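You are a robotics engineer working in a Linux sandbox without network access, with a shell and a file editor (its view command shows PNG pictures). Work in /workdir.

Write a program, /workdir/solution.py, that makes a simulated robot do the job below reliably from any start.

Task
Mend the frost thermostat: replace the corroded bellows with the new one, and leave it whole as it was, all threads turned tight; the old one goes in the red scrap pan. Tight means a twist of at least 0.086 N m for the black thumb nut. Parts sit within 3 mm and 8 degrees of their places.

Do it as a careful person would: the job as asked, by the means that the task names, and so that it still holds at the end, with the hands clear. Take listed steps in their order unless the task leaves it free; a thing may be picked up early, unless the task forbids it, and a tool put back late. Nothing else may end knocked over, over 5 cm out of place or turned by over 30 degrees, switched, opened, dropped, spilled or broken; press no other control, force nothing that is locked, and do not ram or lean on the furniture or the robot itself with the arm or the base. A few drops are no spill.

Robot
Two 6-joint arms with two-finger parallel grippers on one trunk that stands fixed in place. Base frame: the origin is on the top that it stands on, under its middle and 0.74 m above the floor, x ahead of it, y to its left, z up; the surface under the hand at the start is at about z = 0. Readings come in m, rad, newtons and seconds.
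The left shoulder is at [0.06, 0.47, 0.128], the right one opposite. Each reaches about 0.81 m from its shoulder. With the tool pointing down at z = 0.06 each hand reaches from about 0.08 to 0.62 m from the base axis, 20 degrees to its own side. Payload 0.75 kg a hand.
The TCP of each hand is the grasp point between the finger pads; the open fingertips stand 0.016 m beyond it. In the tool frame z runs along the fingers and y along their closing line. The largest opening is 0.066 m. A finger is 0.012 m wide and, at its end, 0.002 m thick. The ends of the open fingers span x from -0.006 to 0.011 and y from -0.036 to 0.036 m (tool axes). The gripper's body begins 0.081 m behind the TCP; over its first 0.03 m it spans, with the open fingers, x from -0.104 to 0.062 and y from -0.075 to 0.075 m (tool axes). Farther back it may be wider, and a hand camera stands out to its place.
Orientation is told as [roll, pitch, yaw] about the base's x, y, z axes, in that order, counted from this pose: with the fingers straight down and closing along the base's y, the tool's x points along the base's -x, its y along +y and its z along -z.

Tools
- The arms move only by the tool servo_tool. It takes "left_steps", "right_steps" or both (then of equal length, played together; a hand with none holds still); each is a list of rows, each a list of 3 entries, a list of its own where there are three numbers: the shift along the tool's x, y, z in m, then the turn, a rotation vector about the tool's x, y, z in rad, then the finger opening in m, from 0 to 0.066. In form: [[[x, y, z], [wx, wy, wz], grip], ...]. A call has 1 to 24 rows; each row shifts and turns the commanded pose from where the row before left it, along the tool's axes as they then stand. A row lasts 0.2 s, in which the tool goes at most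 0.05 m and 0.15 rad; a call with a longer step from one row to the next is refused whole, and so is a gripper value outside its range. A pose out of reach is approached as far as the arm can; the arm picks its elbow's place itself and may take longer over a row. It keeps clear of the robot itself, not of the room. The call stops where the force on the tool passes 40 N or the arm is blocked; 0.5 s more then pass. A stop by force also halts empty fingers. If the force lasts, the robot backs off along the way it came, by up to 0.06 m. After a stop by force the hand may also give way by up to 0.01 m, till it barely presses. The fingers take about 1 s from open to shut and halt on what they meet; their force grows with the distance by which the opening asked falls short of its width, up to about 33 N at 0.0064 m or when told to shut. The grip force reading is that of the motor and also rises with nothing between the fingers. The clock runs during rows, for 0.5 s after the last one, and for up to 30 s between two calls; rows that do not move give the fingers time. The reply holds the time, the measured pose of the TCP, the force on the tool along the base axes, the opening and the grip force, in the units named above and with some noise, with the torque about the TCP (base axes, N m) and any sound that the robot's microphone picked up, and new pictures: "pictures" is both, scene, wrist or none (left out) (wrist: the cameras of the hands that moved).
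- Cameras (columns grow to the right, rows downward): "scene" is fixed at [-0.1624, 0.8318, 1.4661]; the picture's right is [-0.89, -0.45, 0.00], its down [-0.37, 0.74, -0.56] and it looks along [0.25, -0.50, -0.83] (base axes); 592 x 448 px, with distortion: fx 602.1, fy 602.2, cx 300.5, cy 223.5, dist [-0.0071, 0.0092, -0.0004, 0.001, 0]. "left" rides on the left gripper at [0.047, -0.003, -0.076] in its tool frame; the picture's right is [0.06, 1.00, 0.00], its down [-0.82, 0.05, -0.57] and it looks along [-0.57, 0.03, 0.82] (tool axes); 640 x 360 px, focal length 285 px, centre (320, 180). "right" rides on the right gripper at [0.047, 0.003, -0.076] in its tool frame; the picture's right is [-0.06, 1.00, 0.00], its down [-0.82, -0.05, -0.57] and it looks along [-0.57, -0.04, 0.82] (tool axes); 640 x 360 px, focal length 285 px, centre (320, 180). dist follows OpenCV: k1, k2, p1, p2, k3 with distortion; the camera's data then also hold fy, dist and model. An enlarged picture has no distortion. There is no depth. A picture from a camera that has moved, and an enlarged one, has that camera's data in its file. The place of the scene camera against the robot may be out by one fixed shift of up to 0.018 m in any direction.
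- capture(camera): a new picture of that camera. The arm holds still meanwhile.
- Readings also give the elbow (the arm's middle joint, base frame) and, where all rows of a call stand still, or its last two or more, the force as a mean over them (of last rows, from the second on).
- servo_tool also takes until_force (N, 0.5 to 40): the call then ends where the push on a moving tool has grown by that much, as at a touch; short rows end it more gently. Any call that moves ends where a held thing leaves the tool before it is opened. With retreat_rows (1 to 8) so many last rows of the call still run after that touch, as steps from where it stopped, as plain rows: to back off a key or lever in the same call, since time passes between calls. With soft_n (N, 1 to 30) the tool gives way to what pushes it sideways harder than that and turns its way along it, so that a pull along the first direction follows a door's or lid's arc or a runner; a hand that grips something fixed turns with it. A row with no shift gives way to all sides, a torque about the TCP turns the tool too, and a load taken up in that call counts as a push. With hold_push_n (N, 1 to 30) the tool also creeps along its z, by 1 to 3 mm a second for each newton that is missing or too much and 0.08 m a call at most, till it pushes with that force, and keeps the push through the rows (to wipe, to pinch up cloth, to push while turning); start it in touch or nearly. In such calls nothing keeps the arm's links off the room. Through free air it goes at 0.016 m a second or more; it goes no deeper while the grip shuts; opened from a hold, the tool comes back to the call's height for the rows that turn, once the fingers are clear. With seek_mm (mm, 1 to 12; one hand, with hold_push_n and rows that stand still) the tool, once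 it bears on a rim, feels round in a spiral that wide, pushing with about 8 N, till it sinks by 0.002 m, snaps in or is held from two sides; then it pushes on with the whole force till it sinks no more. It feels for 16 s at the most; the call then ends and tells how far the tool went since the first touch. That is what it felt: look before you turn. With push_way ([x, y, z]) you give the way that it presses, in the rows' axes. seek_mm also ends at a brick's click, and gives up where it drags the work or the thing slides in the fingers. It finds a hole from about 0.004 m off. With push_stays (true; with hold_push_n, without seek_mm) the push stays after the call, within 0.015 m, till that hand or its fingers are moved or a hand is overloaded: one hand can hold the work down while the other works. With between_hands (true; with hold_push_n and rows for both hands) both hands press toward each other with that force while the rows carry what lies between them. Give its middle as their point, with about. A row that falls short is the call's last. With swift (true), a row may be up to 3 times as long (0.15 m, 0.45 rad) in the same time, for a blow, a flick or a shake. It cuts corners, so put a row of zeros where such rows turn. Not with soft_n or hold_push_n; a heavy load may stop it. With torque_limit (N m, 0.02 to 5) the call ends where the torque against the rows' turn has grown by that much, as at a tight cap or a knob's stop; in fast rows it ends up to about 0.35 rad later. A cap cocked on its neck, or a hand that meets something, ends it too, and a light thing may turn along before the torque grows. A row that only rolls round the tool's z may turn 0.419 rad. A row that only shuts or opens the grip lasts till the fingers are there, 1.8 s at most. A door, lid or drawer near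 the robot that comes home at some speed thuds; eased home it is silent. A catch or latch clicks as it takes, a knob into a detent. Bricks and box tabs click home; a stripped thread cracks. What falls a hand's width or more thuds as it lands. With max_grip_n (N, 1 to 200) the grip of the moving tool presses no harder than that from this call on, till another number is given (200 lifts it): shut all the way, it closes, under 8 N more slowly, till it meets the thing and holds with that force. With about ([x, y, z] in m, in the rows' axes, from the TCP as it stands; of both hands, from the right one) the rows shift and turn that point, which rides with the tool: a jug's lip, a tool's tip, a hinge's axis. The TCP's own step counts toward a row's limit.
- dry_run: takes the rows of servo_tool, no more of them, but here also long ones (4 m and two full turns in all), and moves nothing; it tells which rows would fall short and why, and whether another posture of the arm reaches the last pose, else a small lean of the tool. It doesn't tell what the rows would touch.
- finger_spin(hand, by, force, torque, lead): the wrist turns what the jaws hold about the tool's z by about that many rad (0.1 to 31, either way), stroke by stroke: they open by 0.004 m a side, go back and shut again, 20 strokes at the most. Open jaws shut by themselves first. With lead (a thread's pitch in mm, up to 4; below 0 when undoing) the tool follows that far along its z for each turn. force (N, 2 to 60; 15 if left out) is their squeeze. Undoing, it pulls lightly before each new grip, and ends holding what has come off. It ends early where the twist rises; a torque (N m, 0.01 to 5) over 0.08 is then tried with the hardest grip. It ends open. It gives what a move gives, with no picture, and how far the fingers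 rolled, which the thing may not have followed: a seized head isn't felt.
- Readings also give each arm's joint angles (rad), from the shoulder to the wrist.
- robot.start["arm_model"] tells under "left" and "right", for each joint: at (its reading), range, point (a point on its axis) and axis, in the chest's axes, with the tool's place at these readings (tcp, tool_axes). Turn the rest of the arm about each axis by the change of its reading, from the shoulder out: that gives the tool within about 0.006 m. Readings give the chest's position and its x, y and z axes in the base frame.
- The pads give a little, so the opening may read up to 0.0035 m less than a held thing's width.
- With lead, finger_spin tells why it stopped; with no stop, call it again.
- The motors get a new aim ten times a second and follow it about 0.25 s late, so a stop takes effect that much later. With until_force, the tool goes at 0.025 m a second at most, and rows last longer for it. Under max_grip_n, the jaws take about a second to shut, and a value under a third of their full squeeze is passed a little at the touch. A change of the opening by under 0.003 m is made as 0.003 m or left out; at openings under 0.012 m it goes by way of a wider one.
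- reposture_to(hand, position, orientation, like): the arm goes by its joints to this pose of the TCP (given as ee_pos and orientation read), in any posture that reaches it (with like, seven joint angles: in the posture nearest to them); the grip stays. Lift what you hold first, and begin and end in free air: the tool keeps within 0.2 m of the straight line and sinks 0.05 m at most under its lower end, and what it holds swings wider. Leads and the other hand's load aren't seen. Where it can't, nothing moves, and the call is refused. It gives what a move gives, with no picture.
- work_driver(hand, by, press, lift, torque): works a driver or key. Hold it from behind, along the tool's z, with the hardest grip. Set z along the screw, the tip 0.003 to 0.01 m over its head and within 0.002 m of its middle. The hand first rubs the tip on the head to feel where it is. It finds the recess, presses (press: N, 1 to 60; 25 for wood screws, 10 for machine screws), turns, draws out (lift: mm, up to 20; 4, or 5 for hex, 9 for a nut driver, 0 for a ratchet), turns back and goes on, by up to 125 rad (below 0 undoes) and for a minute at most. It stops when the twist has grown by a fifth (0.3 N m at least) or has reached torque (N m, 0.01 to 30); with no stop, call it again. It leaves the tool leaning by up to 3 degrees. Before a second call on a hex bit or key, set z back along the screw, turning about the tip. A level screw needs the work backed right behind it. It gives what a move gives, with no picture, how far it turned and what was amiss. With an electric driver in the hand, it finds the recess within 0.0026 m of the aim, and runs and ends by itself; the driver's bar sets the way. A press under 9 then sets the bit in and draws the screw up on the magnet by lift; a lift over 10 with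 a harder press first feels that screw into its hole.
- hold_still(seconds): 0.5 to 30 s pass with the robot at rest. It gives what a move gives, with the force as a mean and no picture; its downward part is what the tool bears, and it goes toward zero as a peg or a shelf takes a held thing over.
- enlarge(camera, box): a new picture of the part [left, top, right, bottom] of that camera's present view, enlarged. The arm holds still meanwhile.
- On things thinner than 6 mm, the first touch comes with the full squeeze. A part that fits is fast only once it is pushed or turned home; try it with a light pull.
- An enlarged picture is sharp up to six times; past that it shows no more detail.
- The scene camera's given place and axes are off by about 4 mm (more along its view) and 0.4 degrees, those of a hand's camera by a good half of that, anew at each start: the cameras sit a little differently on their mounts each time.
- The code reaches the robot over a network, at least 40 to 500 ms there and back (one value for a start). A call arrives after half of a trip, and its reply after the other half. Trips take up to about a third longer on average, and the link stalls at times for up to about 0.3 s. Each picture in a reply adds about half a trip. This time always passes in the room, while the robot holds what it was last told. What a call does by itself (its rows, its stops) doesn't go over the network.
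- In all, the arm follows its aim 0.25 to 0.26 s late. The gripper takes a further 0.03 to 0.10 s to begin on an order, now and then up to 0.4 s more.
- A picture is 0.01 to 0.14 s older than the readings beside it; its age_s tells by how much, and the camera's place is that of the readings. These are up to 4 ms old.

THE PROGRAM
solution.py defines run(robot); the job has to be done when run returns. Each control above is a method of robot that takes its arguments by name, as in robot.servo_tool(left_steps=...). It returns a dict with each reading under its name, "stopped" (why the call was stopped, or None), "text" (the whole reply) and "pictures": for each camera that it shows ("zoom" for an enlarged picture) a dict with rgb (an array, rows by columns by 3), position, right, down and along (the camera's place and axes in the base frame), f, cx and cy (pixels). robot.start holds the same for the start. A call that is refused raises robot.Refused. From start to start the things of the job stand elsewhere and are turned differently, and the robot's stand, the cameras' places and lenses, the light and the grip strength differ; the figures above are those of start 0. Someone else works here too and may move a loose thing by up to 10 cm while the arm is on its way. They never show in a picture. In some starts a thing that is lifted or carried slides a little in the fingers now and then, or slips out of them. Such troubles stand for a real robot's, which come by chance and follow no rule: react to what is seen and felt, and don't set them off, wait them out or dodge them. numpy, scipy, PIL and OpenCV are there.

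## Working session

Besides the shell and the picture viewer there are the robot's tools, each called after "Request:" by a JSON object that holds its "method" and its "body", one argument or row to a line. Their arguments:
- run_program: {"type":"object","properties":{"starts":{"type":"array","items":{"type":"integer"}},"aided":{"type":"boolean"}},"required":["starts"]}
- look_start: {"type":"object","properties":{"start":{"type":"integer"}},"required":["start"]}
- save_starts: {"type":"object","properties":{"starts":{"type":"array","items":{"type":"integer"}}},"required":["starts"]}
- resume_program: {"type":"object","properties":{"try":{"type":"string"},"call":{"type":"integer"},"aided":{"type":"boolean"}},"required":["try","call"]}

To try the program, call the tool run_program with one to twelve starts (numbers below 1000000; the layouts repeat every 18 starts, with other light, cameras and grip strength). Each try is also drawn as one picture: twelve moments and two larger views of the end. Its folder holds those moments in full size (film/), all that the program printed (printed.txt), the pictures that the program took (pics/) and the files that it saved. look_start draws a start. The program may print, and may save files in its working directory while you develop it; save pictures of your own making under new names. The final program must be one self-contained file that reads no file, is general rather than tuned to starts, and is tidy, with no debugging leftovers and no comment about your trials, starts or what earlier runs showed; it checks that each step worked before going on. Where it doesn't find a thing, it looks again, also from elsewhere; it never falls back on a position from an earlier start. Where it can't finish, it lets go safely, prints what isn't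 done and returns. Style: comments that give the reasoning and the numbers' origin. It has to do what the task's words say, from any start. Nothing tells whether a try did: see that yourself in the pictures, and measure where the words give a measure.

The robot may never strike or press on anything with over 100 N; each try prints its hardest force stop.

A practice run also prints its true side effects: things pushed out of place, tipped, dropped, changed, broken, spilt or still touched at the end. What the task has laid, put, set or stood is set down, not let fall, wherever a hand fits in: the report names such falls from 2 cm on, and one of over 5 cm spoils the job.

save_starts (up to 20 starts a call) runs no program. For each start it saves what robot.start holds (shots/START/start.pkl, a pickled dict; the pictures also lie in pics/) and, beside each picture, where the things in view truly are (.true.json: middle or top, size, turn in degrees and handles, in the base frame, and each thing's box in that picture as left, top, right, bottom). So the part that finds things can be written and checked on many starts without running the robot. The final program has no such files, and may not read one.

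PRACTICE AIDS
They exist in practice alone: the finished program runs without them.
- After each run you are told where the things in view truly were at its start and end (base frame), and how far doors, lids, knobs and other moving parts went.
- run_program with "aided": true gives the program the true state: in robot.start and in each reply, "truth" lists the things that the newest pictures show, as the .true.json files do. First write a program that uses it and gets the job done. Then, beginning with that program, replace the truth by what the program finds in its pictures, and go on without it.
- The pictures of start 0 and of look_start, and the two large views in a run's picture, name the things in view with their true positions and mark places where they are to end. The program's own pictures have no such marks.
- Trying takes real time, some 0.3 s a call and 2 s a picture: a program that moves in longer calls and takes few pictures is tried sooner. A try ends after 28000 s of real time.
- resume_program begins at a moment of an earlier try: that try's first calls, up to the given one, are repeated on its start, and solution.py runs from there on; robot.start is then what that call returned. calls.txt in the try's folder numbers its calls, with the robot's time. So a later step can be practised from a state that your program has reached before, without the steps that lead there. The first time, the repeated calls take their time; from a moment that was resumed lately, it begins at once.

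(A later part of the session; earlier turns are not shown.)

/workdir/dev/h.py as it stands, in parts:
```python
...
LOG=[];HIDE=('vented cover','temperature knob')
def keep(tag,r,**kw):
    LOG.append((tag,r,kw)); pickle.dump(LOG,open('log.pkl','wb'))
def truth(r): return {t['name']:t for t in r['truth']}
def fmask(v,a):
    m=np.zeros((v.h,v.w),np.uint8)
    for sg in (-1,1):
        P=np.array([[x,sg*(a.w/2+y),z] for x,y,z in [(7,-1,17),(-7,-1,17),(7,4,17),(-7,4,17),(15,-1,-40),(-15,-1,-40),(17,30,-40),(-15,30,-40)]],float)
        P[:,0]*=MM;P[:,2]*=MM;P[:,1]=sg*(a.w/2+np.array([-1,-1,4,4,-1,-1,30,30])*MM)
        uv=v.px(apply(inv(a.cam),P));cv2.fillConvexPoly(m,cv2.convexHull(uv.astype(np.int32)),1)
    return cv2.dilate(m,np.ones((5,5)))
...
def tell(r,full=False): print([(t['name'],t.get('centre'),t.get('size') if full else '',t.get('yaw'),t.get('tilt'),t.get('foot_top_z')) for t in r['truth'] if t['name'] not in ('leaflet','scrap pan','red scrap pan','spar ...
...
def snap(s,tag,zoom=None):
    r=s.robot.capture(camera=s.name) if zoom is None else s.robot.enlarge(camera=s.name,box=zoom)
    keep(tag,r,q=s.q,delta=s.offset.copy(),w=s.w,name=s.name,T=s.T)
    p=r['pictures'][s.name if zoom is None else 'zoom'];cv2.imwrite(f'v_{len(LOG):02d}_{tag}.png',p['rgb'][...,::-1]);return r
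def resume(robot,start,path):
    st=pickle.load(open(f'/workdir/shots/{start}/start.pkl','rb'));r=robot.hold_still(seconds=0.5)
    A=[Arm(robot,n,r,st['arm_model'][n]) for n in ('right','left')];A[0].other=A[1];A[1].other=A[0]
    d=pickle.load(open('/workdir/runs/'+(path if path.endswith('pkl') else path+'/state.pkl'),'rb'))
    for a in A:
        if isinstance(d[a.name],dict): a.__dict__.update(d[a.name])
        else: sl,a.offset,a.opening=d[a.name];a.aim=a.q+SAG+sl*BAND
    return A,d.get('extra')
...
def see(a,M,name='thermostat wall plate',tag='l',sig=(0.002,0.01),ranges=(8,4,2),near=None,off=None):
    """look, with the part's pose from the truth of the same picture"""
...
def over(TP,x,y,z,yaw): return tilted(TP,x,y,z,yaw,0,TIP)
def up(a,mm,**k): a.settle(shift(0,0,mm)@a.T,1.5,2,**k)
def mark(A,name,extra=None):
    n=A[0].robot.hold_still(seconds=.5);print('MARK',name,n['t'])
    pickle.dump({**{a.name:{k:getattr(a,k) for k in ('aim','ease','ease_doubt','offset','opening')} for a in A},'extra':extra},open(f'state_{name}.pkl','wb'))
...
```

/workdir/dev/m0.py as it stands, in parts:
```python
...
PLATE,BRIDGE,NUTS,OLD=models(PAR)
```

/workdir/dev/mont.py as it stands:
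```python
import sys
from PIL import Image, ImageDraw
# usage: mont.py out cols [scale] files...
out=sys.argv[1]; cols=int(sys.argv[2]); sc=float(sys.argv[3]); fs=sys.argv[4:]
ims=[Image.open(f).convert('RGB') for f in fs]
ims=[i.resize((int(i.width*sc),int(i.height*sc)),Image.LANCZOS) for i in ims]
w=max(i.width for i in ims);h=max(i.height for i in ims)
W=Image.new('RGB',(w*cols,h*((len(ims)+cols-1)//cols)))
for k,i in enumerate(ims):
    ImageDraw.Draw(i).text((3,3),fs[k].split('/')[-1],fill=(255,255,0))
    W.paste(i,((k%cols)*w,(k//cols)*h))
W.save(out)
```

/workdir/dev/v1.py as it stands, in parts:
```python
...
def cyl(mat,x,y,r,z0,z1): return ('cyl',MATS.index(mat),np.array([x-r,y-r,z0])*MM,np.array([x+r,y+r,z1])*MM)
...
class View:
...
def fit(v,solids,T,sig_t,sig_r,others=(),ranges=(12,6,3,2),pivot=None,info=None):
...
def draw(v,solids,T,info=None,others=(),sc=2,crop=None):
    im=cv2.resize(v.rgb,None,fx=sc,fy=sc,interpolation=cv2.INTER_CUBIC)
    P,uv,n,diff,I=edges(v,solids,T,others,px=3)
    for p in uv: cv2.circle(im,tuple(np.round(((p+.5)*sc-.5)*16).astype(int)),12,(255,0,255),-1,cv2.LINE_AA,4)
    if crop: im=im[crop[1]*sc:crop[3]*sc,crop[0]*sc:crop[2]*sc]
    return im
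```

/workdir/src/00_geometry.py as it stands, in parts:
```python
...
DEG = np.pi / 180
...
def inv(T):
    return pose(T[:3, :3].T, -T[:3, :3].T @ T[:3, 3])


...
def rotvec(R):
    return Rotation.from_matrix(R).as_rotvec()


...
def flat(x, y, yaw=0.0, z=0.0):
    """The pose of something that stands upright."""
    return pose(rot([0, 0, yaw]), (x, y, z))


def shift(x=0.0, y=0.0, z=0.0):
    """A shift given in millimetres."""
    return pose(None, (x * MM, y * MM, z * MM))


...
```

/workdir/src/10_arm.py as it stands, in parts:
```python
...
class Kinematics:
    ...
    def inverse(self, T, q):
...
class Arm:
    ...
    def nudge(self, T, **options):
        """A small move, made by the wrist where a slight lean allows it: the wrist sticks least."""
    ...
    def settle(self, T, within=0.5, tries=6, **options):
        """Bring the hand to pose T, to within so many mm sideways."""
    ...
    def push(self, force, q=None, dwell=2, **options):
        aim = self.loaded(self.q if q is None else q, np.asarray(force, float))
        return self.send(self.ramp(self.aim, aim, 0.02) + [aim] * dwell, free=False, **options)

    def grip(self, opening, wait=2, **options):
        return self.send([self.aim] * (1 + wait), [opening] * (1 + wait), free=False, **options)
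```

```bash
cd /workdir; cat dev/v1.py dev/h.py dev/m0.py dev/e18.py dev/b.sh
```

```text
Rot=Rotation
COL=dict(table=(80,105,70),cream=(225,210,180),black=(42,38,35),grey=(85,80,80),silver=(190,185,180),steel=(190,185,175),white=(220,215,200),red=(190,35,25),brass=(200,155,60),finger=(35,32,28),rust=(75,55,35),hole=(25,25,25),green=(25,140,45))
MATS=list(COL)
LOGC=np.log(np.array([COL[m] for m in MATS])+20.)
def box(mat,x0,x1,y0,y1,z0,z1): return ('box',MATS.index(mat),np.array([x0,y0,z0])*MM,np.array([x1,y1,z1])*MM)
def cyl(mat,x,y,r,z0,z1): return ('cyl',MATS.index(mat),np.array([x-r,y-r,z0])*MM,np.array([x+r,y+r,z1])*MM)
def cast(solids,o,d):
    """depth along rays d from o; face id (solid*4+face); material"""
    best=np.full(len(d),np.inf); face=np.full(len(d),-1); mat=np.zeros(len(d),int)
    d=np.where(np.abs(d)<1e-9,1e-9,d)
    for k,(kind,m,lo,hi) in enumerate(solids):
        a=(lo-o)/d; b=(hi-o)/d; near=np.minimum(a,b); far=np.maximum(a,b)
        if kind=='cyl':
            c=o[:2]-(lo[:2]+hi[:2])/2; r=(hi[0]-lo[0])/2
            A=d[:,0]**2+d[:,1]**2; B=d[:,:2]@c; disc=B*B-A*(c@c-r*r); s=np.sqrt(np.maximum(disc,0))
            near[:,0]=near[:,1]=(-B-s)/A; far[:,0]=far[:,1]=np.where(disc>0,(-B+s)/A,-np.inf)
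        t=near.max(1); hit=(t<far.min(1))&(t>0)&(t<best)
        best[hit]=t[hit]; face[hit]=4*k+near[hit].argmax(1); mat[hit]=m
    return best,face,mat
def outline(solids,eye,step):
    P=[];D=[];I=[]
    def line(a,b,k):
        n=max(1,int(np.linalg.norm(b-a)/step)); t=(np.arange(n)+.5)/n
        P.append(a+t[:,None]*(b-a)); D.append(np.tile((b-a)/np.linalg.norm(b-a),(n,1))); I.append(np.full(n,k))
    for k,(kind,m,lo,hi) in enumerate(solids):
        if kind=='box':
            for ax in range(3):
                u,v=(ax+1)%3,(ax+2)%3
                for a in (lo,hi):
                    for b in (lo,hi):
                        p=lo.copy();p[u]=a[u];p[v]=b[v];q=p.copy();q[ax]=hi[ax];line(p,q,k)
        else:
            c=(lo[:2]+hi[:2])/2;r=(hi[0]-lo[0])/2;n=max(8,int(2*np.pi*r/step));a=np.arange(n)*2*np.pi/n
            for z in ((lo[2],hi[2]) if hi[2]-lo[2]>0.3*MM else (hi[2],)):
                P.append(np.c_[c[0]+r*np.cos(a),c[1]+r*np.sin(a),np.full(n,z)]);D.append(np.c_[-np.sin(a),np.cos(a),np.zeros(n)]);I.append(np.full(n,k))
            e=eye[:2]-c;L=np.linalg.norm(e)
            if L>r and hi[2]-lo[2]>step:
                for s in (-1,1):
                    a=np.arctan2(e[1],e[0])+s*np.arccos(r/L);p=c+r*np.array([np.cos(a),np.sin(a)])
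                    line(np.r_[p,lo[2]],np.r_[p,hi[2]],k)
    return np.vstack(P),np.vstack(D),np.concatenate(I)
class View:
    def __init__(s,pic):
        s.rgb=pic['rgb'];s.f=pic['f'];s.c=np.array([pic['cx'],pic['cy']])-OFF
        s.T=pose(np.c_[pic['right'],pic['down'],pic['along']],pic['position']); s.T[:3,:3]=Rot.from_matrix(s.T[:3,:3]).as_matrix()
        s.log=cv2.GaussianBlur(np.log(s.rgb.astype(np.float32)+20),(0,0),0.7)
        s.h,s.w=s.rgb.shape[:2]; s.mask=np.zeros((s.h,s.w),np.uint8)
    def px(s,P): return P[...,:2]/P[...,2:]*s.f+s.c
    def rays(s,uv): return np.c_[(uv-s.c)/s.f,np.ones(len(uv))]
    def at(s,uv):
        uv=uv.astype(np.float32); return cv2.remap(s.log,uv[...,0],uv[...,1],cv2.INTER_LINEAR,borderMode=cv2.BORDER_REPLICATE)
OFF=0.5
def edges(v,solids,T,others=(),px=4):
    """T: part in camera"""
    Ti=inv(T);eye=Ti[:3,3]
    mid=np.mean([(s[2]+s[3])/2 for s in solids],0)
    P,D,I=outline(solids,eye,px*np.linalg.norm(eye-mid)/v.f)
    Pc=apply(T,P);uv=v.px(Pc);t=v.px(apply(T,P+1e-4*D))-uv;ln=np.linalg.norm(t,axis=1);t/=ln[:,None]+1e-12;n=np.c_[-t[:,1],t[:,0]]
    ok=(Pc[:,2]>0.02)&(uv[:,0]>3)&(uv[:,0]<v.w-4)&(uv[:,1]>3)&(uv[:,1]<v.h-4)&(ln>0.3e-4*v.f/Pc[:,2])
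    ok[ok]=v.mask[uv[ok,1].astype(int),uv[ok,0].astype(int)]==0
    P,Pc,uv,n,I=P[ok],Pc[ok],uv[ok],n[ok],I[ok]
    N=len(P)
    r=v.rays(np.vstack([uv-.1*n,uv+.1*n,uv-2*n,uv+2*n]))
    d,f,m=cast(solids,eye,r@T[:3,:3])
    own=f.copy()
    for k,(sol,To) in enumerate(others):
        d2,f2,m2=cast(sol,inv(To)[:3,3],r@To[:3,:3]);h=d2<d;d[h]=d2[h];f[h]=1000*(k+1)+f2[h];m[h]=m2[h]
    d,f,m=d.reshape(4,N),f.reshape(4,N),m.reshape(4,N)
    ok=(np.minimum(d[0],d[1])>Pc[:,2]-0.8*MM)&(f[0]!=f[1])&((f[0]//4==I)|(f[1]//4==I))&(m[0]==m[2])&(m[1]==m[3])
    diff=LOGC[m[1]]-LOGC[m[0]]
    return P[ok],uv[ok],n[ok],diff[ok],I[ok]
def profile(v,uv,n,diff,R):
    s=np.arange(-R-1,R+1.01,0.5);t=np.c_[n[:,1],-n[:,0]]
    p=sum(v.at(uv[:,None]+n[:,None]*s[None,:,None]+k*t[:,None]) for k in (-1.2,0,1.2))/3
    g=p[:,4:]-p[:,:-4];L=np.linalg.norm(diff,axis=1)
    sc=np.where((L>0.4)[:,None],np.einsum('nsc,nc->ns',g,diff/(L[:,None]+1e-9)),0.5*np.linalg.norm(g,axis=2))
    return s[2:-2],np.maximum(sc,0)
def fit(v,solids,T,sig_t,sig_r,others=(),ranges=(12,6,3,2),pivot=None,info=None):
    T0=T.copy();T=T.copy()
    pivot=np.mean([(s[2]+s[3])/2 for s in solids],0) if pivot is None else np.array(pivot)
    W0=np.diag(1/np.r_[np.ones(3)*sig_t,np.ones(3)*sig_r]**2)
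    for R in ranges:
        P,uv,n,diff,I=edges(v,solids,T,others)
        s,sc=profile(v,uv,n,diff,R)
        peak=np.zeros_like(sc,bool);peak[:,1:-1]=(sc[:,1:-1]>=sc[:,:-2])&(sc[:,1:-1]>sc[:,2:])
        sub=np.zeros_like(sc);den=sc[:,:-2]-2*sc[:,1:-1]+sc[:,2:]
        sub[:,1:-1]=np.clip(0.25*(sc[:,:-2]-sc[:,2:])/np.minimum(den,-1e-9),-.25,.25)
        pos=s+sub;q=np.where(peak,sc**2/(sc**2+0.15**2),0)*np.sqrt(np.minimum(sc,1))
        for it in range(6):
            sg=max(0.6,R*0.6*0.75**it)
            Pc=apply(T,P);cur=np.einsum('ni,ni->n',v.px(Pc)-uv,n)
            e=pos-cur[:,None];lk=q*np.exp(-e*e/(2*sg*sg));k=lk.argmax(1);ar=np.arange(len(P))
            r=e[ar,k];w=lk[ar,k]/(lk[ar,k]+0.1)
            a=np.c_[n,-np.einsum('ni,ni->n',n,Pc[:,:2])/Pc[:,2]]*(v.f/Pc[:,2])[:,None]@T[:3,:3]
            J=np.c_[a,np.cross(P-pivot,a)]
            w2=w/(sg*2.)**2
            x0=np.r_[T[:3,:3].T@(apply(T0,pivot)-apply(T,pivot)),rotvec(T[:3,:3].T@T0[:3,:3])]
            H=J.T@(J*w2[:,None])+W0
            dx=np.linalg.solve(H,J.T@(w2*r)+W0@x0);Rd=rot(dx[3:])
            T=T@pose(Rd,dx[:3]+pivot-Rd@pivot)
    if info is not None: info.update(P=P,uv=uv,n=n,r=r,w=w,H=H,I=I,found=uv+n*pos[ar,k][:,None],diff=diff)
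    return T,w.mean()
def draw(v,solids,T,info=None,others=(),sc=2,crop=None):
    im=cv2.resize(v.rgb,None,fx=sc,fy=sc,interpolation=cv2.INTER_CUBIC)
    P,uv,n,diff,I=edges(v,solids,T,others,px=3)
    for p in uv: cv2.circle(im,tuple(np.round(((p+.5)*sc-.5)*16).astype(int)),12,(255,0,255),-1,cv2.LINE_AA,4)
    if crop: im=im[crop[1]*sc:crop[3]*sc,crop[0]*sc:crop[2]*sc]
    return im
import pickle
np.set_printoptions(precision=2,suppress=True,linewidth=200)
R0=FINGERS_DOWN
def nominal_cam(name):
    s=1 if name=='left' else -1
    R=rot([0,0,-s*0.06])@np.c_[[0,1,0],[-np.cos(np.radians(35)),0,-np.sin(np.radians(35))],[-np.sin(np.radians(35)),0,np.cos(np.radians(35))]]
    return pose(R,(0.047,-s*0.003,-0.076))
LOG=[];HIDE=('vented cover','temperature knob')
def keep(tag,r,**kw):
    LOG.append((tag,r,kw)); pickle.dump(LOG,open('log.pkl','wb'))
def truth(r): return {t['name']:t for t in r['truth']}
def fmask(v,a):
    m=np.zeros((v.h,v.w),np.uint8)
    for sg in (-1,1):
        P=np.array([[x,sg*(a.w/2+y),z] for x,y,z in [(7,-1,17),(-7,-1,17),(7,4,17),(-7,4,17),(15,-1,-40),(-15,-1,-40),(17,30,-40),(-15,30,-40)]],float)
        P[:,0]*=MM;P[:,2]*=MM;P[:,1]=sg*(a.w/2+np.array([-1,-1,4,4,-1,-1,30,30])*MM)
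        uv=v.px(apply(inv(a.cam),P));cv2.fillConvexPoly(m,cv2.convexHull(uv.astype(np.int32)),1)
    return cv2.dilate(m,np.ones((5,5)))
COVER=[box('cream',-62,62,-28,28,10,57),box('black',-62,62,-28,28,0,10)]
KNOB=[cyl('grey',8,0,22,58,60.5),cyl('grey',8,0,16,60.5,76.5),cyl('silver',8,0,12,76.5,76.7)]
def tp(r,name='thermostat wall plate'):
    t=truth(r)[name];return flat(*t['centre'][:2],np.radians(t['yaw']))
def tell(r,full=False): print([(t['name'],t.get('centre'),t.get('size') if full else '',t.get('yaw'),t.get('tilt'),t.get('foot_top_z')) for t in r['truth'] if t['name'] not in ('leaflet','scrap pan','red scrap pan','spares tray','new bellows')+HIDE])
def tilted(TP,x,y,z,yaw,tilt=0,tip=(0.002,0,0.016)):
    R=rot([0,0,np.radians(yaw)])@rot([0,-np.radians(tilt),0])@R0
    return TP@pose(R,np.array([x,y,z])*MM-R@tip)
def sound(r): return [l for l in r['text'].split('\n') if 'sound' in l or 'hear' in l]
def brief(r): return ' | '.join(l for l in r['text'].split('\n') if not l.startswith(('left_','right_','chest','t:')))

Arm.w=property(lambda s:s.width)
Arm.cam=property(lambda s:nominal_cam(s.name))
def look(s,M,TP,tag,sig=(0.002,0.01),ranges=(8,4,2)):
    r=s.robot.capture(camera=s.name);keep(tag,r,q=s.q,delta=s.offset.copy(),TP=TP,w=s.w,name=s.name)
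    v=View(r['pictures'][s.name]);v.mask=fmask(v,s)
    T,q=fit(v,M,inv(s.T@s.cam)@TP,*sig,ranges=ranges)
    s.offset=s.kin.inverse(TP@inv(T)@inv(s.cam),s.q+s.offset)-s.q
    print(tag,'look',round(q,2),np.degrees(s.offset));cv2.imwrite(f'v_{len(LOG):02d}_{tag}.png',draw(v,M,T)[...,::-1]);return r
def snap(s,tag,zoom=None):
    r=s.robot.capture(camera=s.name) if zoom is None else s.robot.enlarge(camera=s.name,box=zoom)
    keep(tag,r,q=s.q,delta=s.offset.copy(),w=s.w,name=s.name,T=s.T)
    p=r['pictures'][s.name if zoom is None else 'zoom'];cv2.imwrite(f'v_{len(LOG):02d}_{tag}.png',p['rgb'][...,::-1]);return r
def resume(robot,start,path):
    st=pickle.load(open(f'/workdir/shots/{start}/start.pkl','rb'));r=robot.hold_still(seconds=0.5)
    A=[Arm(robot,n,r,st['arm_model'][n]) for n in ('right','left')];A[0].other=A[1];A[1].other=A[0]
    d=pickle.load(open('/workdir/runs/'+(path if path.endswith('pkl') else path+'/state.pkl'),'rb'))
    for a in A:
        if isinstance(d[a.name],dict): a.__dict__.update(d[a.name])
        else: sl,a.offset,a.opening=d[a.name];a.aim=a.q+SAG+sl*BAND
    return A,d.get('extra')
def save(A,extra=None): pickle.dump({**{a.name:{k:getattr(a,k) for k in ('aim','ease','ease_doubt','offset','opening')} for a in A},'extra':extra},open('state.pkl','wb'))
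def inP(TP,a): return (inv(TP)@a.T@[0,0,0.016,1])[:3]*1000
def roll(a,ang,step=.3,dz=0,wait=0,**kw):
    n=int(np.ceil(abs(ang)/step));r=a.robot.servo_tool(**{a.name+'_steps':[[[0,0,0],[0,0,ang/n],a.opening]]*n+[[[0,0,0],[0,0,0],a.opening]]*wait},**kw);a.read(r);a.aim=a.aim+[0,0,0,0,0,ang];return r
def tl(r): print('   ',[(t['name'].split()[-1],[round(c*1000) for c in t['centre']],t['yaw'],t['tilt']) for t in r['truth'] if t['name'] not in ('leaflet','scrap pan','red scrap pan','spares tray','new bellows')+HIDE])
def see(a,M,name='thermostat wall plate',tag='l',sig=(0.002,0.01),ranges=(8,4,2),near=None,off=None):
    """look, with the part's pose from the truth of the same picture"""
    r=a.robot.capture(camera=a.name);ts=[t for t in r['truth'] if t['name']==name]
    t=min(ts,key=lambda t:0 if near is None else norm(np.array(t['centre'][:2])-near));TP=flat(*t['centre'][:2],t['yaw']*DEG)
    if off is not None: TP=TP@off
    keep(tag,r,q=a.q,delta=a.offset.copy(),TP=TP,w=a.w,name=a.name)
    v=View(r['pictures'][a.name]);v.mask=fmask(v,a)
    T,q=fit(v,M,inv(a.T@a.cam)@TP,*sig,ranges=ranges)
    a.offset=a.kin.inverse(TP@inv(T)@inv(a.cam),a.q+a.offset)-a.q
    cv2.imwrite(f'v_{len(LOG):02d}_{tag}.png',draw(v,M,T)[...,::-1]);return TP,r
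TIP=(0,0,0.016)
def over(TP,x,y,z,yaw): return tilted(TP,x,y,z,yaw,0,TIP)
def up(a,mm,**k): a.settle(shift(0,0,mm)@a.T,1.5,2,**k)
def mark(A,name,extra=None):
    n=A[0].robot.hold_still(seconds=.5);print('MARK',name,n['t'])
    pickle.dump({**{a.name:{k:getattr(a,k) for k in ('aim','ease','ease_doubt','offset','opening')} for a in A},'extra':extra},open(f'state_{name}.pkl','wb'))
def setdown(a,x,y,ztip,yaw,hi=75):
    T0=a.T;a.settle(pose(T0[:3,:3],np.r_[T0[:2,3],hi*MM+.016]),2,2)
    P=flat(x,y);a.settle(over(P,0,0,hi,yaw),2,2);a.settle(over(P,0,0,ztip+12,yaw),1,2)
    for z in np.arange(ztip+9,ztip-14,-3):
        a.nudge(over(P,0,0,z,yaw),free=False);e=inP(P,a)[2]-z
        if e>2.5: break
    print('setdown',inP(P,a),a.force);a.push([0,0,-1]);a.grip(min(.066,a.w+.012));up(a,50)
PAR=dict(tx0=-56.,tx1=-42.,ty=17.,tz=23.,px=56.5,py=22.5,pr=2.5,pz=14.5,postr=4.5,studr=2.5,barz0=35.,barz1=41.,rx=12.,ry=11.,rz=48.,hr=5.,hz=52.,nr=7.7,nh=3.,spr=3.,ringr=11.,ringi=8.,ringz=13.,br=19.,bz0=14.,bz1=30.,hole=3.,pl=62.,pw=28.,ph=10.,bl=47.,bw=12.,nz=51.)
def models(P):
    g=type('P',(),P)
    plate=[box('black',-g.pl,g.pl,-g.pw,g.pw,0,g.ph),box('white',g.tx0,g.tx1,-g.ty,g.ty,10,g.tz)]+[cyl('steel',x,0,g.postr,10,35) for x in (-30,46)]+[cyl('steel',x,0,g.studr,35,48.5) for x in (-30,46)]
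    bridge=[box('steel',8-g.bl,8+g.bl,-g.bw,g.bw,g.barz0,g.barz1),box('red',8-g.rx,8+g.rx,-g.ry,g.ry,g.barz1,g.rz),cyl('brass',8,0,g.hr,g.rz,g.hz),cyl('brass',8,0,g.spr,g.hz,67)]
    nuts=[cyl('black',x,0,g.nr,41,g.nz) for x in (-30,46)]
    old=[cyl('rust',8,0,g.br,g.bz0,g.bz1)]
    return plate,bridge,nuts,old
PLATE,BRIDGE,NUTS,OLD=models(PAR)
NEW=[cyl('brass',0,0,19,2,19)]
def run(robot):
    A,_=resume(robot,13,'026_start13/state_bellowsup.pkl');a,b=A
    TP=flat(.272,-.145,-67*DEG)
    setdown(a,.24,-.32,10,-67,hi=85);r=snap(a,'pan');print(truth(r)['corroded bellows'])
    a.opening=.066
    for yaw,z in ((0,80),(50,70),(90,60),(140,70)):
        a.settle(over(TP,8,0,z,yaw),1.5,2);TP,r=see(a,PLATE);snap(a,'sz',[160,20,480,200])
    a.settle(pose(FINGERS_DOWN,(.25,-.33,.2)),3,1)
    P=flat(.159,.18,0,.004)
    b.settle(over(P,0,0,110,-76),3,2);snap(b,'n');b.settle(over(P,0,0,70,-76),2,2)
    P,r=see(b,NEW,'new bellows',sig=(.006,.03),ranges=(20,10,4,2),off=shift(0,0,4));snap(b,'nz',[160,20,480,200]);print(b.offset/DEG)
    b.opening=.054;b.settle(over(P,0,0,35,0),1,3);P,r=see(b,NEW,'new bellows',off=shift(0,0,4));snap(b,'nz',[160,20,480,200])
    b.settle(over(P,0,0,8,0),.7,3,speed=.03);b.grip(0,max_grip_n=15);print(b.w);snap(b,'nh')
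    setdown(b,.2,.035,8,-76,hi=85);r=snap(b,'put');print(truth(r)['new bellows']);snap(b,'nz',[160,20,480,200])
    b.settle(pose(FINGERS_DOWN,(.25,.3,.2)),3,1)
    mark(A,'handed')
cd /workdir; cat src/00_geometry.py src/10_arm.py dev/v1.py dev/h.py dev/m0.py dev/$1.py > solution.py
```

Request:
{"method": "resume_program", "body": {
  "try": "026_start13",
  "call": 534,
  "aided": true
}}

```text
start 13: the program ran to its end; ended at 876 s after 64 calls; force stops 0; side effects: none; picture: runs/027_start13/film.png
truly, at the start (base frame, m): thermostat wall plate middle [0.26, -0.099, 0.025], turned -76.0 degrees; new bellows middle [0.159, 0.18, 0.015], turned -76.0 degrees; vented cover middle [0.26, -0.099, 0.034], turned -76.0 degrees; temperature knob middle [0.262, -0.107, 0.067], turned -76.0 degrees; red scrap pan top [0.24, -0.32, 0.004], turned -90.0 degrees; scrap pan middle [0.24, -0.32, 0.015], turned -90.0 degrees; leaflet middle [0.477, -0.041, 0.133], turned -85.0 degrees
truly, at the end (base frame, m): thermostat wall plate middle [0.272, -0.145, 0.025], turned -67.0 degrees; new bellows middle [0.202, 0.032, 0.011], turned -77.0 degrees; switch bridge middle [0.185, -0.051, 0.018], turned -66.0 degrees; black thumb nut middle [0.255, -0.212, 0.005], turned 76.0 degrees; black thumb nut middle [0.209, -0.212, 0.005], turned -58.0 degrees; vented cover middle [0.103, -0.145, 0.024], turned -75.0 degrees; temperature knob middle [0.191, -0.157, 0.01], turned -76.0 degrees; corroded bellows middle [0.239, -0.319, 0.015], turned -70.0 degrees; red scrap pan top [0.24, -0.32, 0.004], turned -90.0 degrees; scrap pan middle [0.24, -0.32, 0.015], turned -90.0 degrees; spares tray middle [0.159, 0.18, 0.012], turned -76.0 degrees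; leaflet middle [0.477, -0.041, 0.133], turned -85.0 degrees
setdown [ 0.33  1.04 10.32] [-5.5 -4.  18.6]
{'name': 'corroded bellows', 'centre': [0.239, -0.319, 0.015], 'size': [0.038, 0.038, 0.021], 'yaw': -70.0, 'tilt': 0, 'foot_top_z': [0.004, 0.025]}
[ 0.26  3.14 -3.35 -0.76  3.9  -0.45]
0.037
setdown [ 1.06 -1.85  3.4 ] [ 1.9 -5.3 13.6]
{'name': 'new bellows', 'centre': [0.202, 0.032, 0.011], 'size': [0.038, 0.038, 0.021], 'yaw': -77.0, 'tilt': 0, 'foot_top_z': [0.0, 0.021]}
MARK handed 876.3
```

```bash
cd /workdir; ls runs/027_start13; tail -3 runs/027_start13/calls.txt; python3 dev/mont.py /tmp/m.png 3 0.8 runs/027_start13/v_*.png
```

```text
calls.txt
film
film.png
log.pkl
pics
printed.txt
solution.py
state_handed.pkl
v_01_pan.png
v_02_l.png
v_03_sz.png
v_04_l.png
v_05_sz.png
v_06_l.png
v_07_sz.png
v_08_l.png
v_09_sz.png
v_10_n.png
v_11_l.png
v_12_nz.png
v_13_l.png
v_14_nz.png
v_15_nh.png
v_16_put.png
v_17_nz.png
596 870.3 s enlarge
597 875.1 s servo_tool
598 876.3 s hold_still
```

View /tmp/m.png

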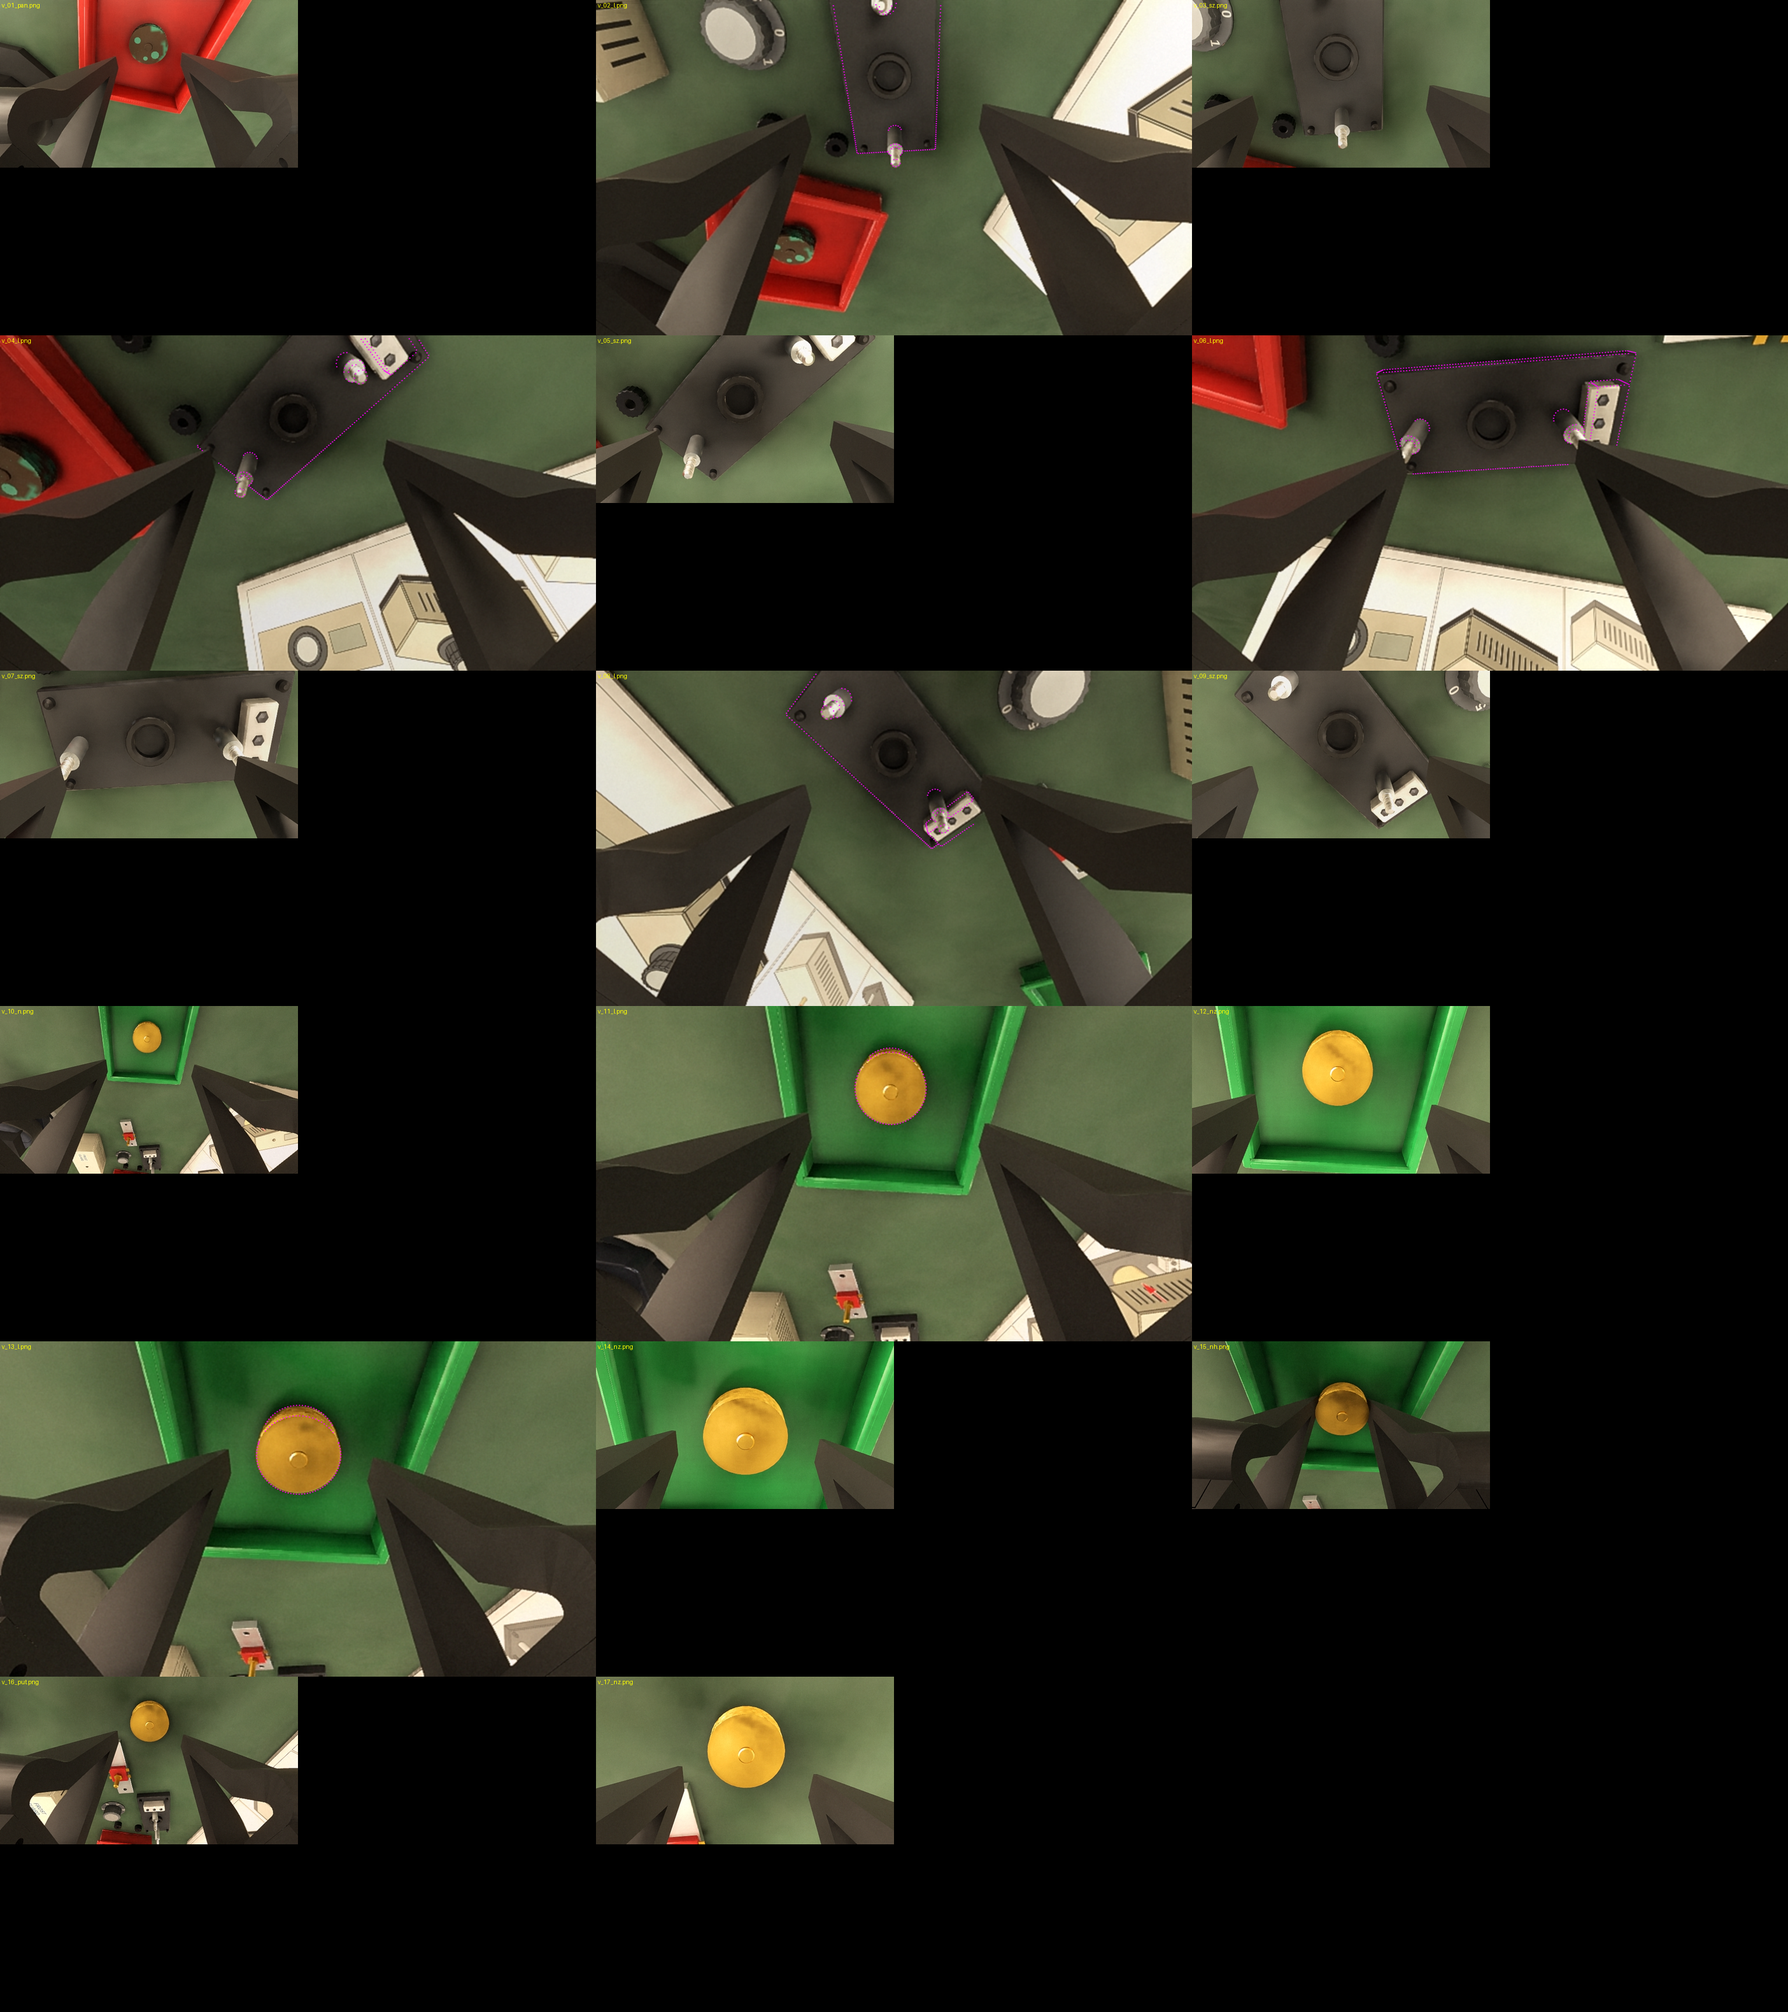

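```bash
cd /workdir; python3 -c "
import cv2,numpy as np
a=cv2.imread('runs/027_start13/v_07_sz.png')[60:240,220:420];b=cv2.imread('runs/027_start13/v_03_sz.png')[30:210,210:410];c=cv2.imread('runs/027_start13/v_14_nz.png')[90:300,210:430]
f=lambda a:cv2.resize(np.clip(a*2.2,0,255).astype('uint8'),(600,540),interpolation=cv2.INTER_CUBIC)
cv2.imwrite('/tmp/m.png',np.hstack([f(a),f(b),cv2.resize(c,(560,540),interpolation=cv2.INTER_CUBIC)]))"
```

```text
(no output)
```

View /tmp/m.png

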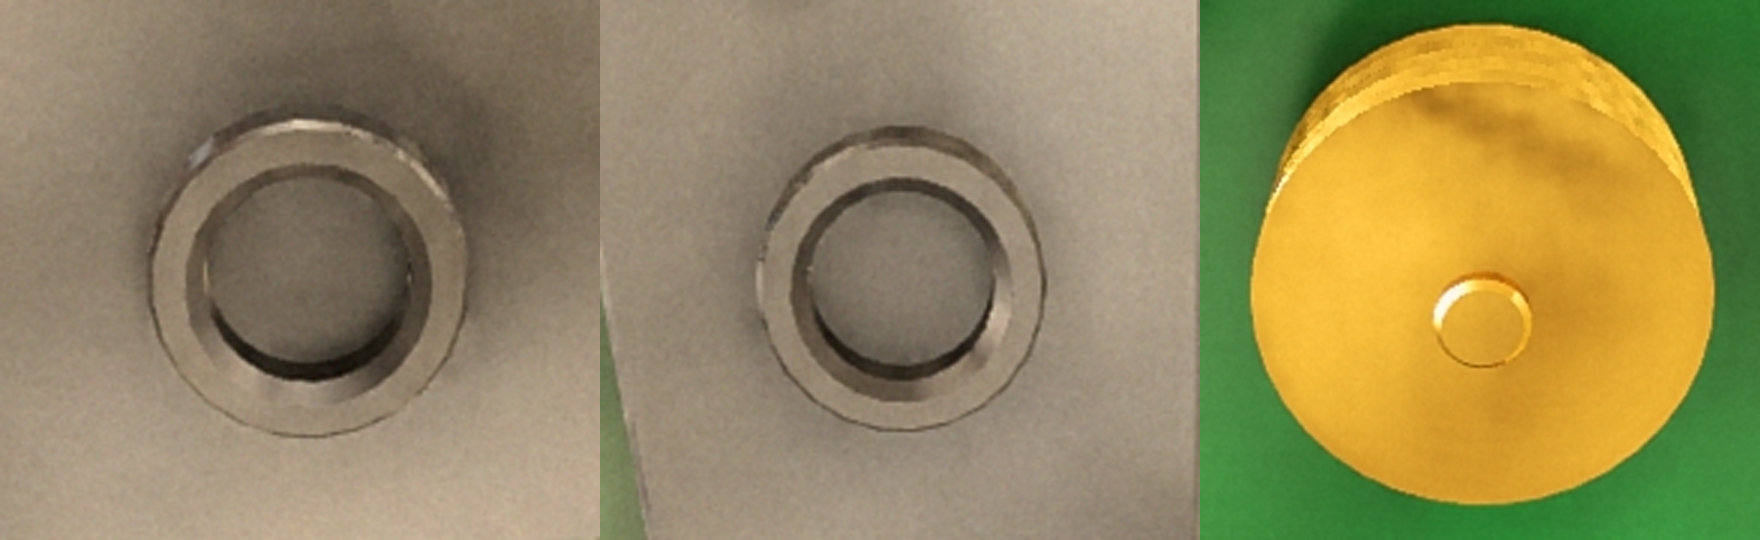

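```bash
cd /workdir; cat >> dev/m0.py <<'EOF'
NEW=[cyl('brass',0,0,19,4,19),cyl('brass',0,0,3.5,19,21)]
def held(a,M,P,tag='h',sig=(.002,.02),ranges=(8,4,2)):
    r=a.robot.capture(camera=a.name);keep(tag,r,q=a.q,delta=a.offset.copy(),TP=P,w=a.w,name=a.name)
    v=View(r['pictures'][a.name]);v.mask=fmask(v,a)
    T,q=fit(v,M,inv(a.T@a.cam)@P,*sig,ranges=ranges)
    cv2.imwrite(f'v_{len(LOG):02d}_{tag}.png',draw(v,M,T)[...,::-1]);H=a.cam@T;print('held',round(q,2),H[:3,3]*1000,rotvec(H[:3,:3].T@inv(a.T)[:3,:3]@P[:3,:3])/DEG);return H
def see2(a,M,others,name='thermostat wall plate',tag='l',sig=(0.002,0.01),ranges=(8,4,2),TP=None):
    r=a.robot.capture(camera=a.name)
    if TP is None: t=[t for t in r['truth'] if t['name']==name][0];TP=flat(*t['centre'][:2],t['yaw']*DEG)
    keep(tag,r,q=a.q,delta=a.offset.copy(),TP=TP,w=a.w,name=a.name)
    v=View(r['pictures'][a.name]);v.mask=fmask(v,a);O=[(m,inv(a.cam)@H) for m,H in others]
    T,q=fit(v,M,inv(a.T@a.cam)@TP,*sig,others=O,ranges=ranges)
    a.offset=a.kin.inverse(TP@inv(T)@inv(a.cam),a.q+a.offset)-a.q
    cv2.imwrite(f'v_{len(LOG):02d}_{tag}.png',draw(v,M,T,others=O)[...,::-1]);return TP,r
def sink(a,G,H,z0,z1,step=1.5,lag=2.5):
    for z in np.arange(z0,z1-.01,-step):
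        a.nudge(shift(0,0,z)@G@inv(H),free=False);e=(inv(G)@a.T@H)[:3,3]*1000;print('  z',z,e,a.force)
        if e[2]-z>lag: break
    return e
EOF
cat > dev/e19.py <<'EOF'
def run(robot):
    A,_=resume(robot,13,'027_start13/state_handed.pkl');a,b=A
    TP=flat(.272,-.145,-67*DEG)
    P=flat(.202,.032,-67*DEG)
    a.opening=.054;a.settle(over(P,0,0,110,0),3,2);a.settle(over(P,0,0,50,0),1,2)
    P,r=see(a,NEW,'new bellows',sig=(.004,.02),ranges=(14,8,4,2));P=flat(*P[:2,3],-67*DEG)
    a.settle(over(P,0,0,30,0),1,3);see(a,NEW,'new bellows');a.settle(over(P,0,0,7,0),.7,3,speed=.03);a.grip(0,max_grip_n=15);print(a.w)
    H=held(a,NEW,P);up(a,80);H=held(a,NEW,a.T@H)
    G=TP@shift(8,0,11)
    a.settle(shift(0,0,70)@G@inv(H),2,2);a.settle(shift(0,0,20)@G@inv(H),1,2);TP,r=see2(a,PLATE,[(NEW,H)]);G=TP@shift(8,0,11)
    a.settle(shift(0,0,9)@G@inv(H),.5,4);TP,r=see2(a,PLATE,[(NEW,H)],TP=TP);a.settle(shift(0,0,7)@G@inv(H),.5,4)
    sink(a,G,H,5,-6);a.push([0,0,-4]);print((inv(G)@a.T@H)[:3,3]*1000)
    a.grip(.054);up(a,40);TP,r=see(a,PLATE);tell(r);print(truth(r)['new bellows']);up(a,50)
    mark(A,'seated')
    PB=flat(.185,-.051,-66*DEG)@shift(-8,0,-33)
    a.opening=.042;a.settle(over(PB,8,0,140,90),2,2);a.settle(over(PB,8,0,85,90),1,2);PB,r=see(a,BRIDGE,'switch bridge',off=shift(-8,0,-33),sig=(.004,.02),ranges=(14,8,4,2))
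    a.settle(over(PB,8,0,62,90),.7,3);PB,r=see(a,BRIDGE,'switch bridge',off=shift(-8,0,-33));a.settle(over(PB,8,0,43,90),.7,3,speed=.03);a.grip(0,max_grip_n=25);print(a.w)
    H=held(a,BRIDGE,PB);up(a,80);H=held(a,BRIDGE,a.T@H);snap(a,'bz',[160,20,480,200])
    a.settle(shift(0,0,60)@TP@inv(H),2,2);a.settle(shift(0,0,25)@TP@inv(H),1,2);M=PLATE+[cyl('brass',8,0,19,15,30)];TP,r=see2(a,M,[(BRIDGE,H)])
    a.settle(shift(0,0,19)@TP@inv(H),.5,4);see2(a,M,[(BRIDGE,H)],TP=TP);a.settle(shift(0,0,18)@TP@inv(H),.5,4);snap(a,'bz',[160,20,480,200])
    mark(A,'overstuds',extra=(TP,H))
    sink(a,TP,H,16,-6);r=snap(a,'bz',[160,20,480,200]);tell(r)
    mark(A,'onstuds',extra=(TP,H))
EOF
sh dev/b.sh e19
```

```text
(no output)
```

Request:
{"method": "resume_program", "body": {
  "try": "027_start13",
  "call": 598,
  "aided": true
}}

```text
start 13: the program ran to its end; ended at 999 s after 76 calls; force stops 0; side effects: fr bridge is still touched; picture: runs/028_start13/film.png
truly, at the start (base frame, m): thermostat wall plate middle [0.26, -0.099, 0.025], turned -76.0 degrees; new bellows middle [0.159, 0.18, 0.015], turned -76.0 degrees; vented cover middle [0.26, -0.099, 0.034], turned -76.0 degrees; temperature knob middle [0.262, -0.107, 0.067], turned -76.0 degrees; red scrap pan top [0.24, -0.32, 0.004], turned -90.0 degrees; scrap pan middle [0.24, -0.32, 0.015], turned -90.0 degrees; leaflet middle [0.477, -0.041, 0.133], turned -85.0 degrees
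truly, at the end (base frame, m): thermostat wall plate middle [0.272, -0.145, 0.025], turned -67.0 degrees; new bellows middle [0.275, -0.151, 0.022], turned -80.0 degrees; switch bridge middle [0.276, -0.15, 0.066], turned -67.0 degrees; black thumb nut middle [0.255, -0.212, 0.005], turned 76.0 degrees; black thumb nut middle [0.209, -0.212, 0.005], turned -58.0 degrees; vented cover middle [0.103, -0.145, 0.024], turned -75.0 degrees; temperature knob middle [0.191, -0.157, 0.01], turned -76.0 degrees; corroded bellows middle [0.239, -0.319, 0.015], turned -70.0 degrees; red scrap pan top [0.24, -0.32, 0.004], turned -90.0 degrees; scrap pan middle [0.24, -0.32, 0.015], turned -90.0 degrees; leaflet middle [0.477, -0.041, 0.133], turned -85.0 degrees; spares tray middle [0.159, 0.18, 0.012], turned -76.0 degrees
0.0366
held 0.79 [-1.33  0.15 24.66] [0.07 0.01 0.  ]
held 0.74 [-1.48  0.07 24.92] [ 0.08  0.12 -0.  ]
  z 5.0 [ 0.2  -0.21  4.88] [-2.4 -4.2  2. ]
  z 3.5 [ 0.56 -0.51  3.66] [-3.1 -4.6  3.4]
  z 2.0 [ 0.28 -0.12  2.96] [-1.7 -2.6  3.3]
  z 0.5 [-0.16  0.57  2.09] [0.2 0.2 4.6]
  z -1.0 [-0.39  0.8   1.59] [-1.8 -4.6  6.7]
[-0.52  0.74  1.5 ]
[('thermostat wall plate', [0.272, -0.145, 0.025], '', -67.0, 0, [0.0, 0.049]), ('switch bridge', [0.185, -0.051, 0.018], '', -66.0, 0, [0.0, 0.035]), ('black thumb nut', [0.255, -0.212, 0.005], '', 76.0, 0, [0.0, 0.01]), ('black thumb nut', [0.209, -0.212, 0.005], '', -58.0, 0, [0.0, 0.01]), ('corroded bellows', [0.239, -0.319, 0.015], '', -70.0, 0, [0.004, 0.025])]
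{'name': 'new bellows', 'centre': [0.275, -0.152, 0.022], 'size': [0.038, 0.038, 0.021], 'yaw': -80.0, 'tilt': 0, 'foot_top_z': [0.011, 0.032]}
MARK seated 945.8
0.0232
held 0.67 [ 2.28  7.85 59.33] [0.69 0.12 0.15]
held 0.63 [ 2.37  7.85 59.46] [0.17 0.04 0.1 ]
MARK overstuds 993.7
  z 16.0 [ 0.09  0.76 17.46] [-2.8 -4.6  5.1]
  z 14.5 [ 0.2   0.71 17.26] [-0.3 -3.2  6.5]
[('thermostat wall plate', [0.272, -0.145, 0.025], '', -67.0, 0, [0.0, 0.049]), ('switch bridge', [0.276, -0.15, 0.066], '', -67.0, 2, [0.048, 0.085]), ('black thumb nut', [0.255, -0.212, 0.005], '', 76.0, 0, [0.0, 0.01]), ('black thumb nut', [0.209, -0.212, 0.005], '', -58.0, 0, [0.0, 0.01]), ('corroded bellows', [0.239, -0.319, 0.015], '', -70.0, 0, [0.004, 0.025])]
MARK onstuds 998.5
```

```bash
cd /workdir; ls runs/028_start13; grep -n hold_still runs/028_start13/calls.txt | tail -4; cd runs/028_start13; python3 -c "
import cv2,numpy as np,glob
fs=sorted(glob.glob('v_*.png'))
ims=[]
for f in fs[2:]:
    im=cv2.imread(f)
    if im.shape[1]>700: im=im[40:400,320:960]
    cv2.putText(im,f,(5,15),0,.5,(0,255,255));ims.append(im)
ims=ims[:15]
while len(ims)%3: ims.append(ims[0]*0)
cv2.imwrite('/tmp/m.png',np.vstack([np.hstack(ims[i:i+3]) for i in range(0,len(ims),3)]))"
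```

```text
calls.txt
film
film.png
log.pkl
pics
printed.txt
solution.py
state_onstuds.pkl
state_overstuds.pkl
state_seated.pkl
v_01_l.png
v_02_l.png
v_03_h.png
v_04_h.png
v_05_l.png
v_06_l.png
v_07_l.png
v_08_l.png
v_09_l.png
v_10_h.png
v_11_h.png
v_12_bz.png
v_13_l.png
v_14_l.png
v_15_bz.png
v_16_bz.png
599:599 876.6 s hold_still
639:639 945.8 s hold_still
670:670 993.7 s hold_still
674:674 998.5 s hold_still
```

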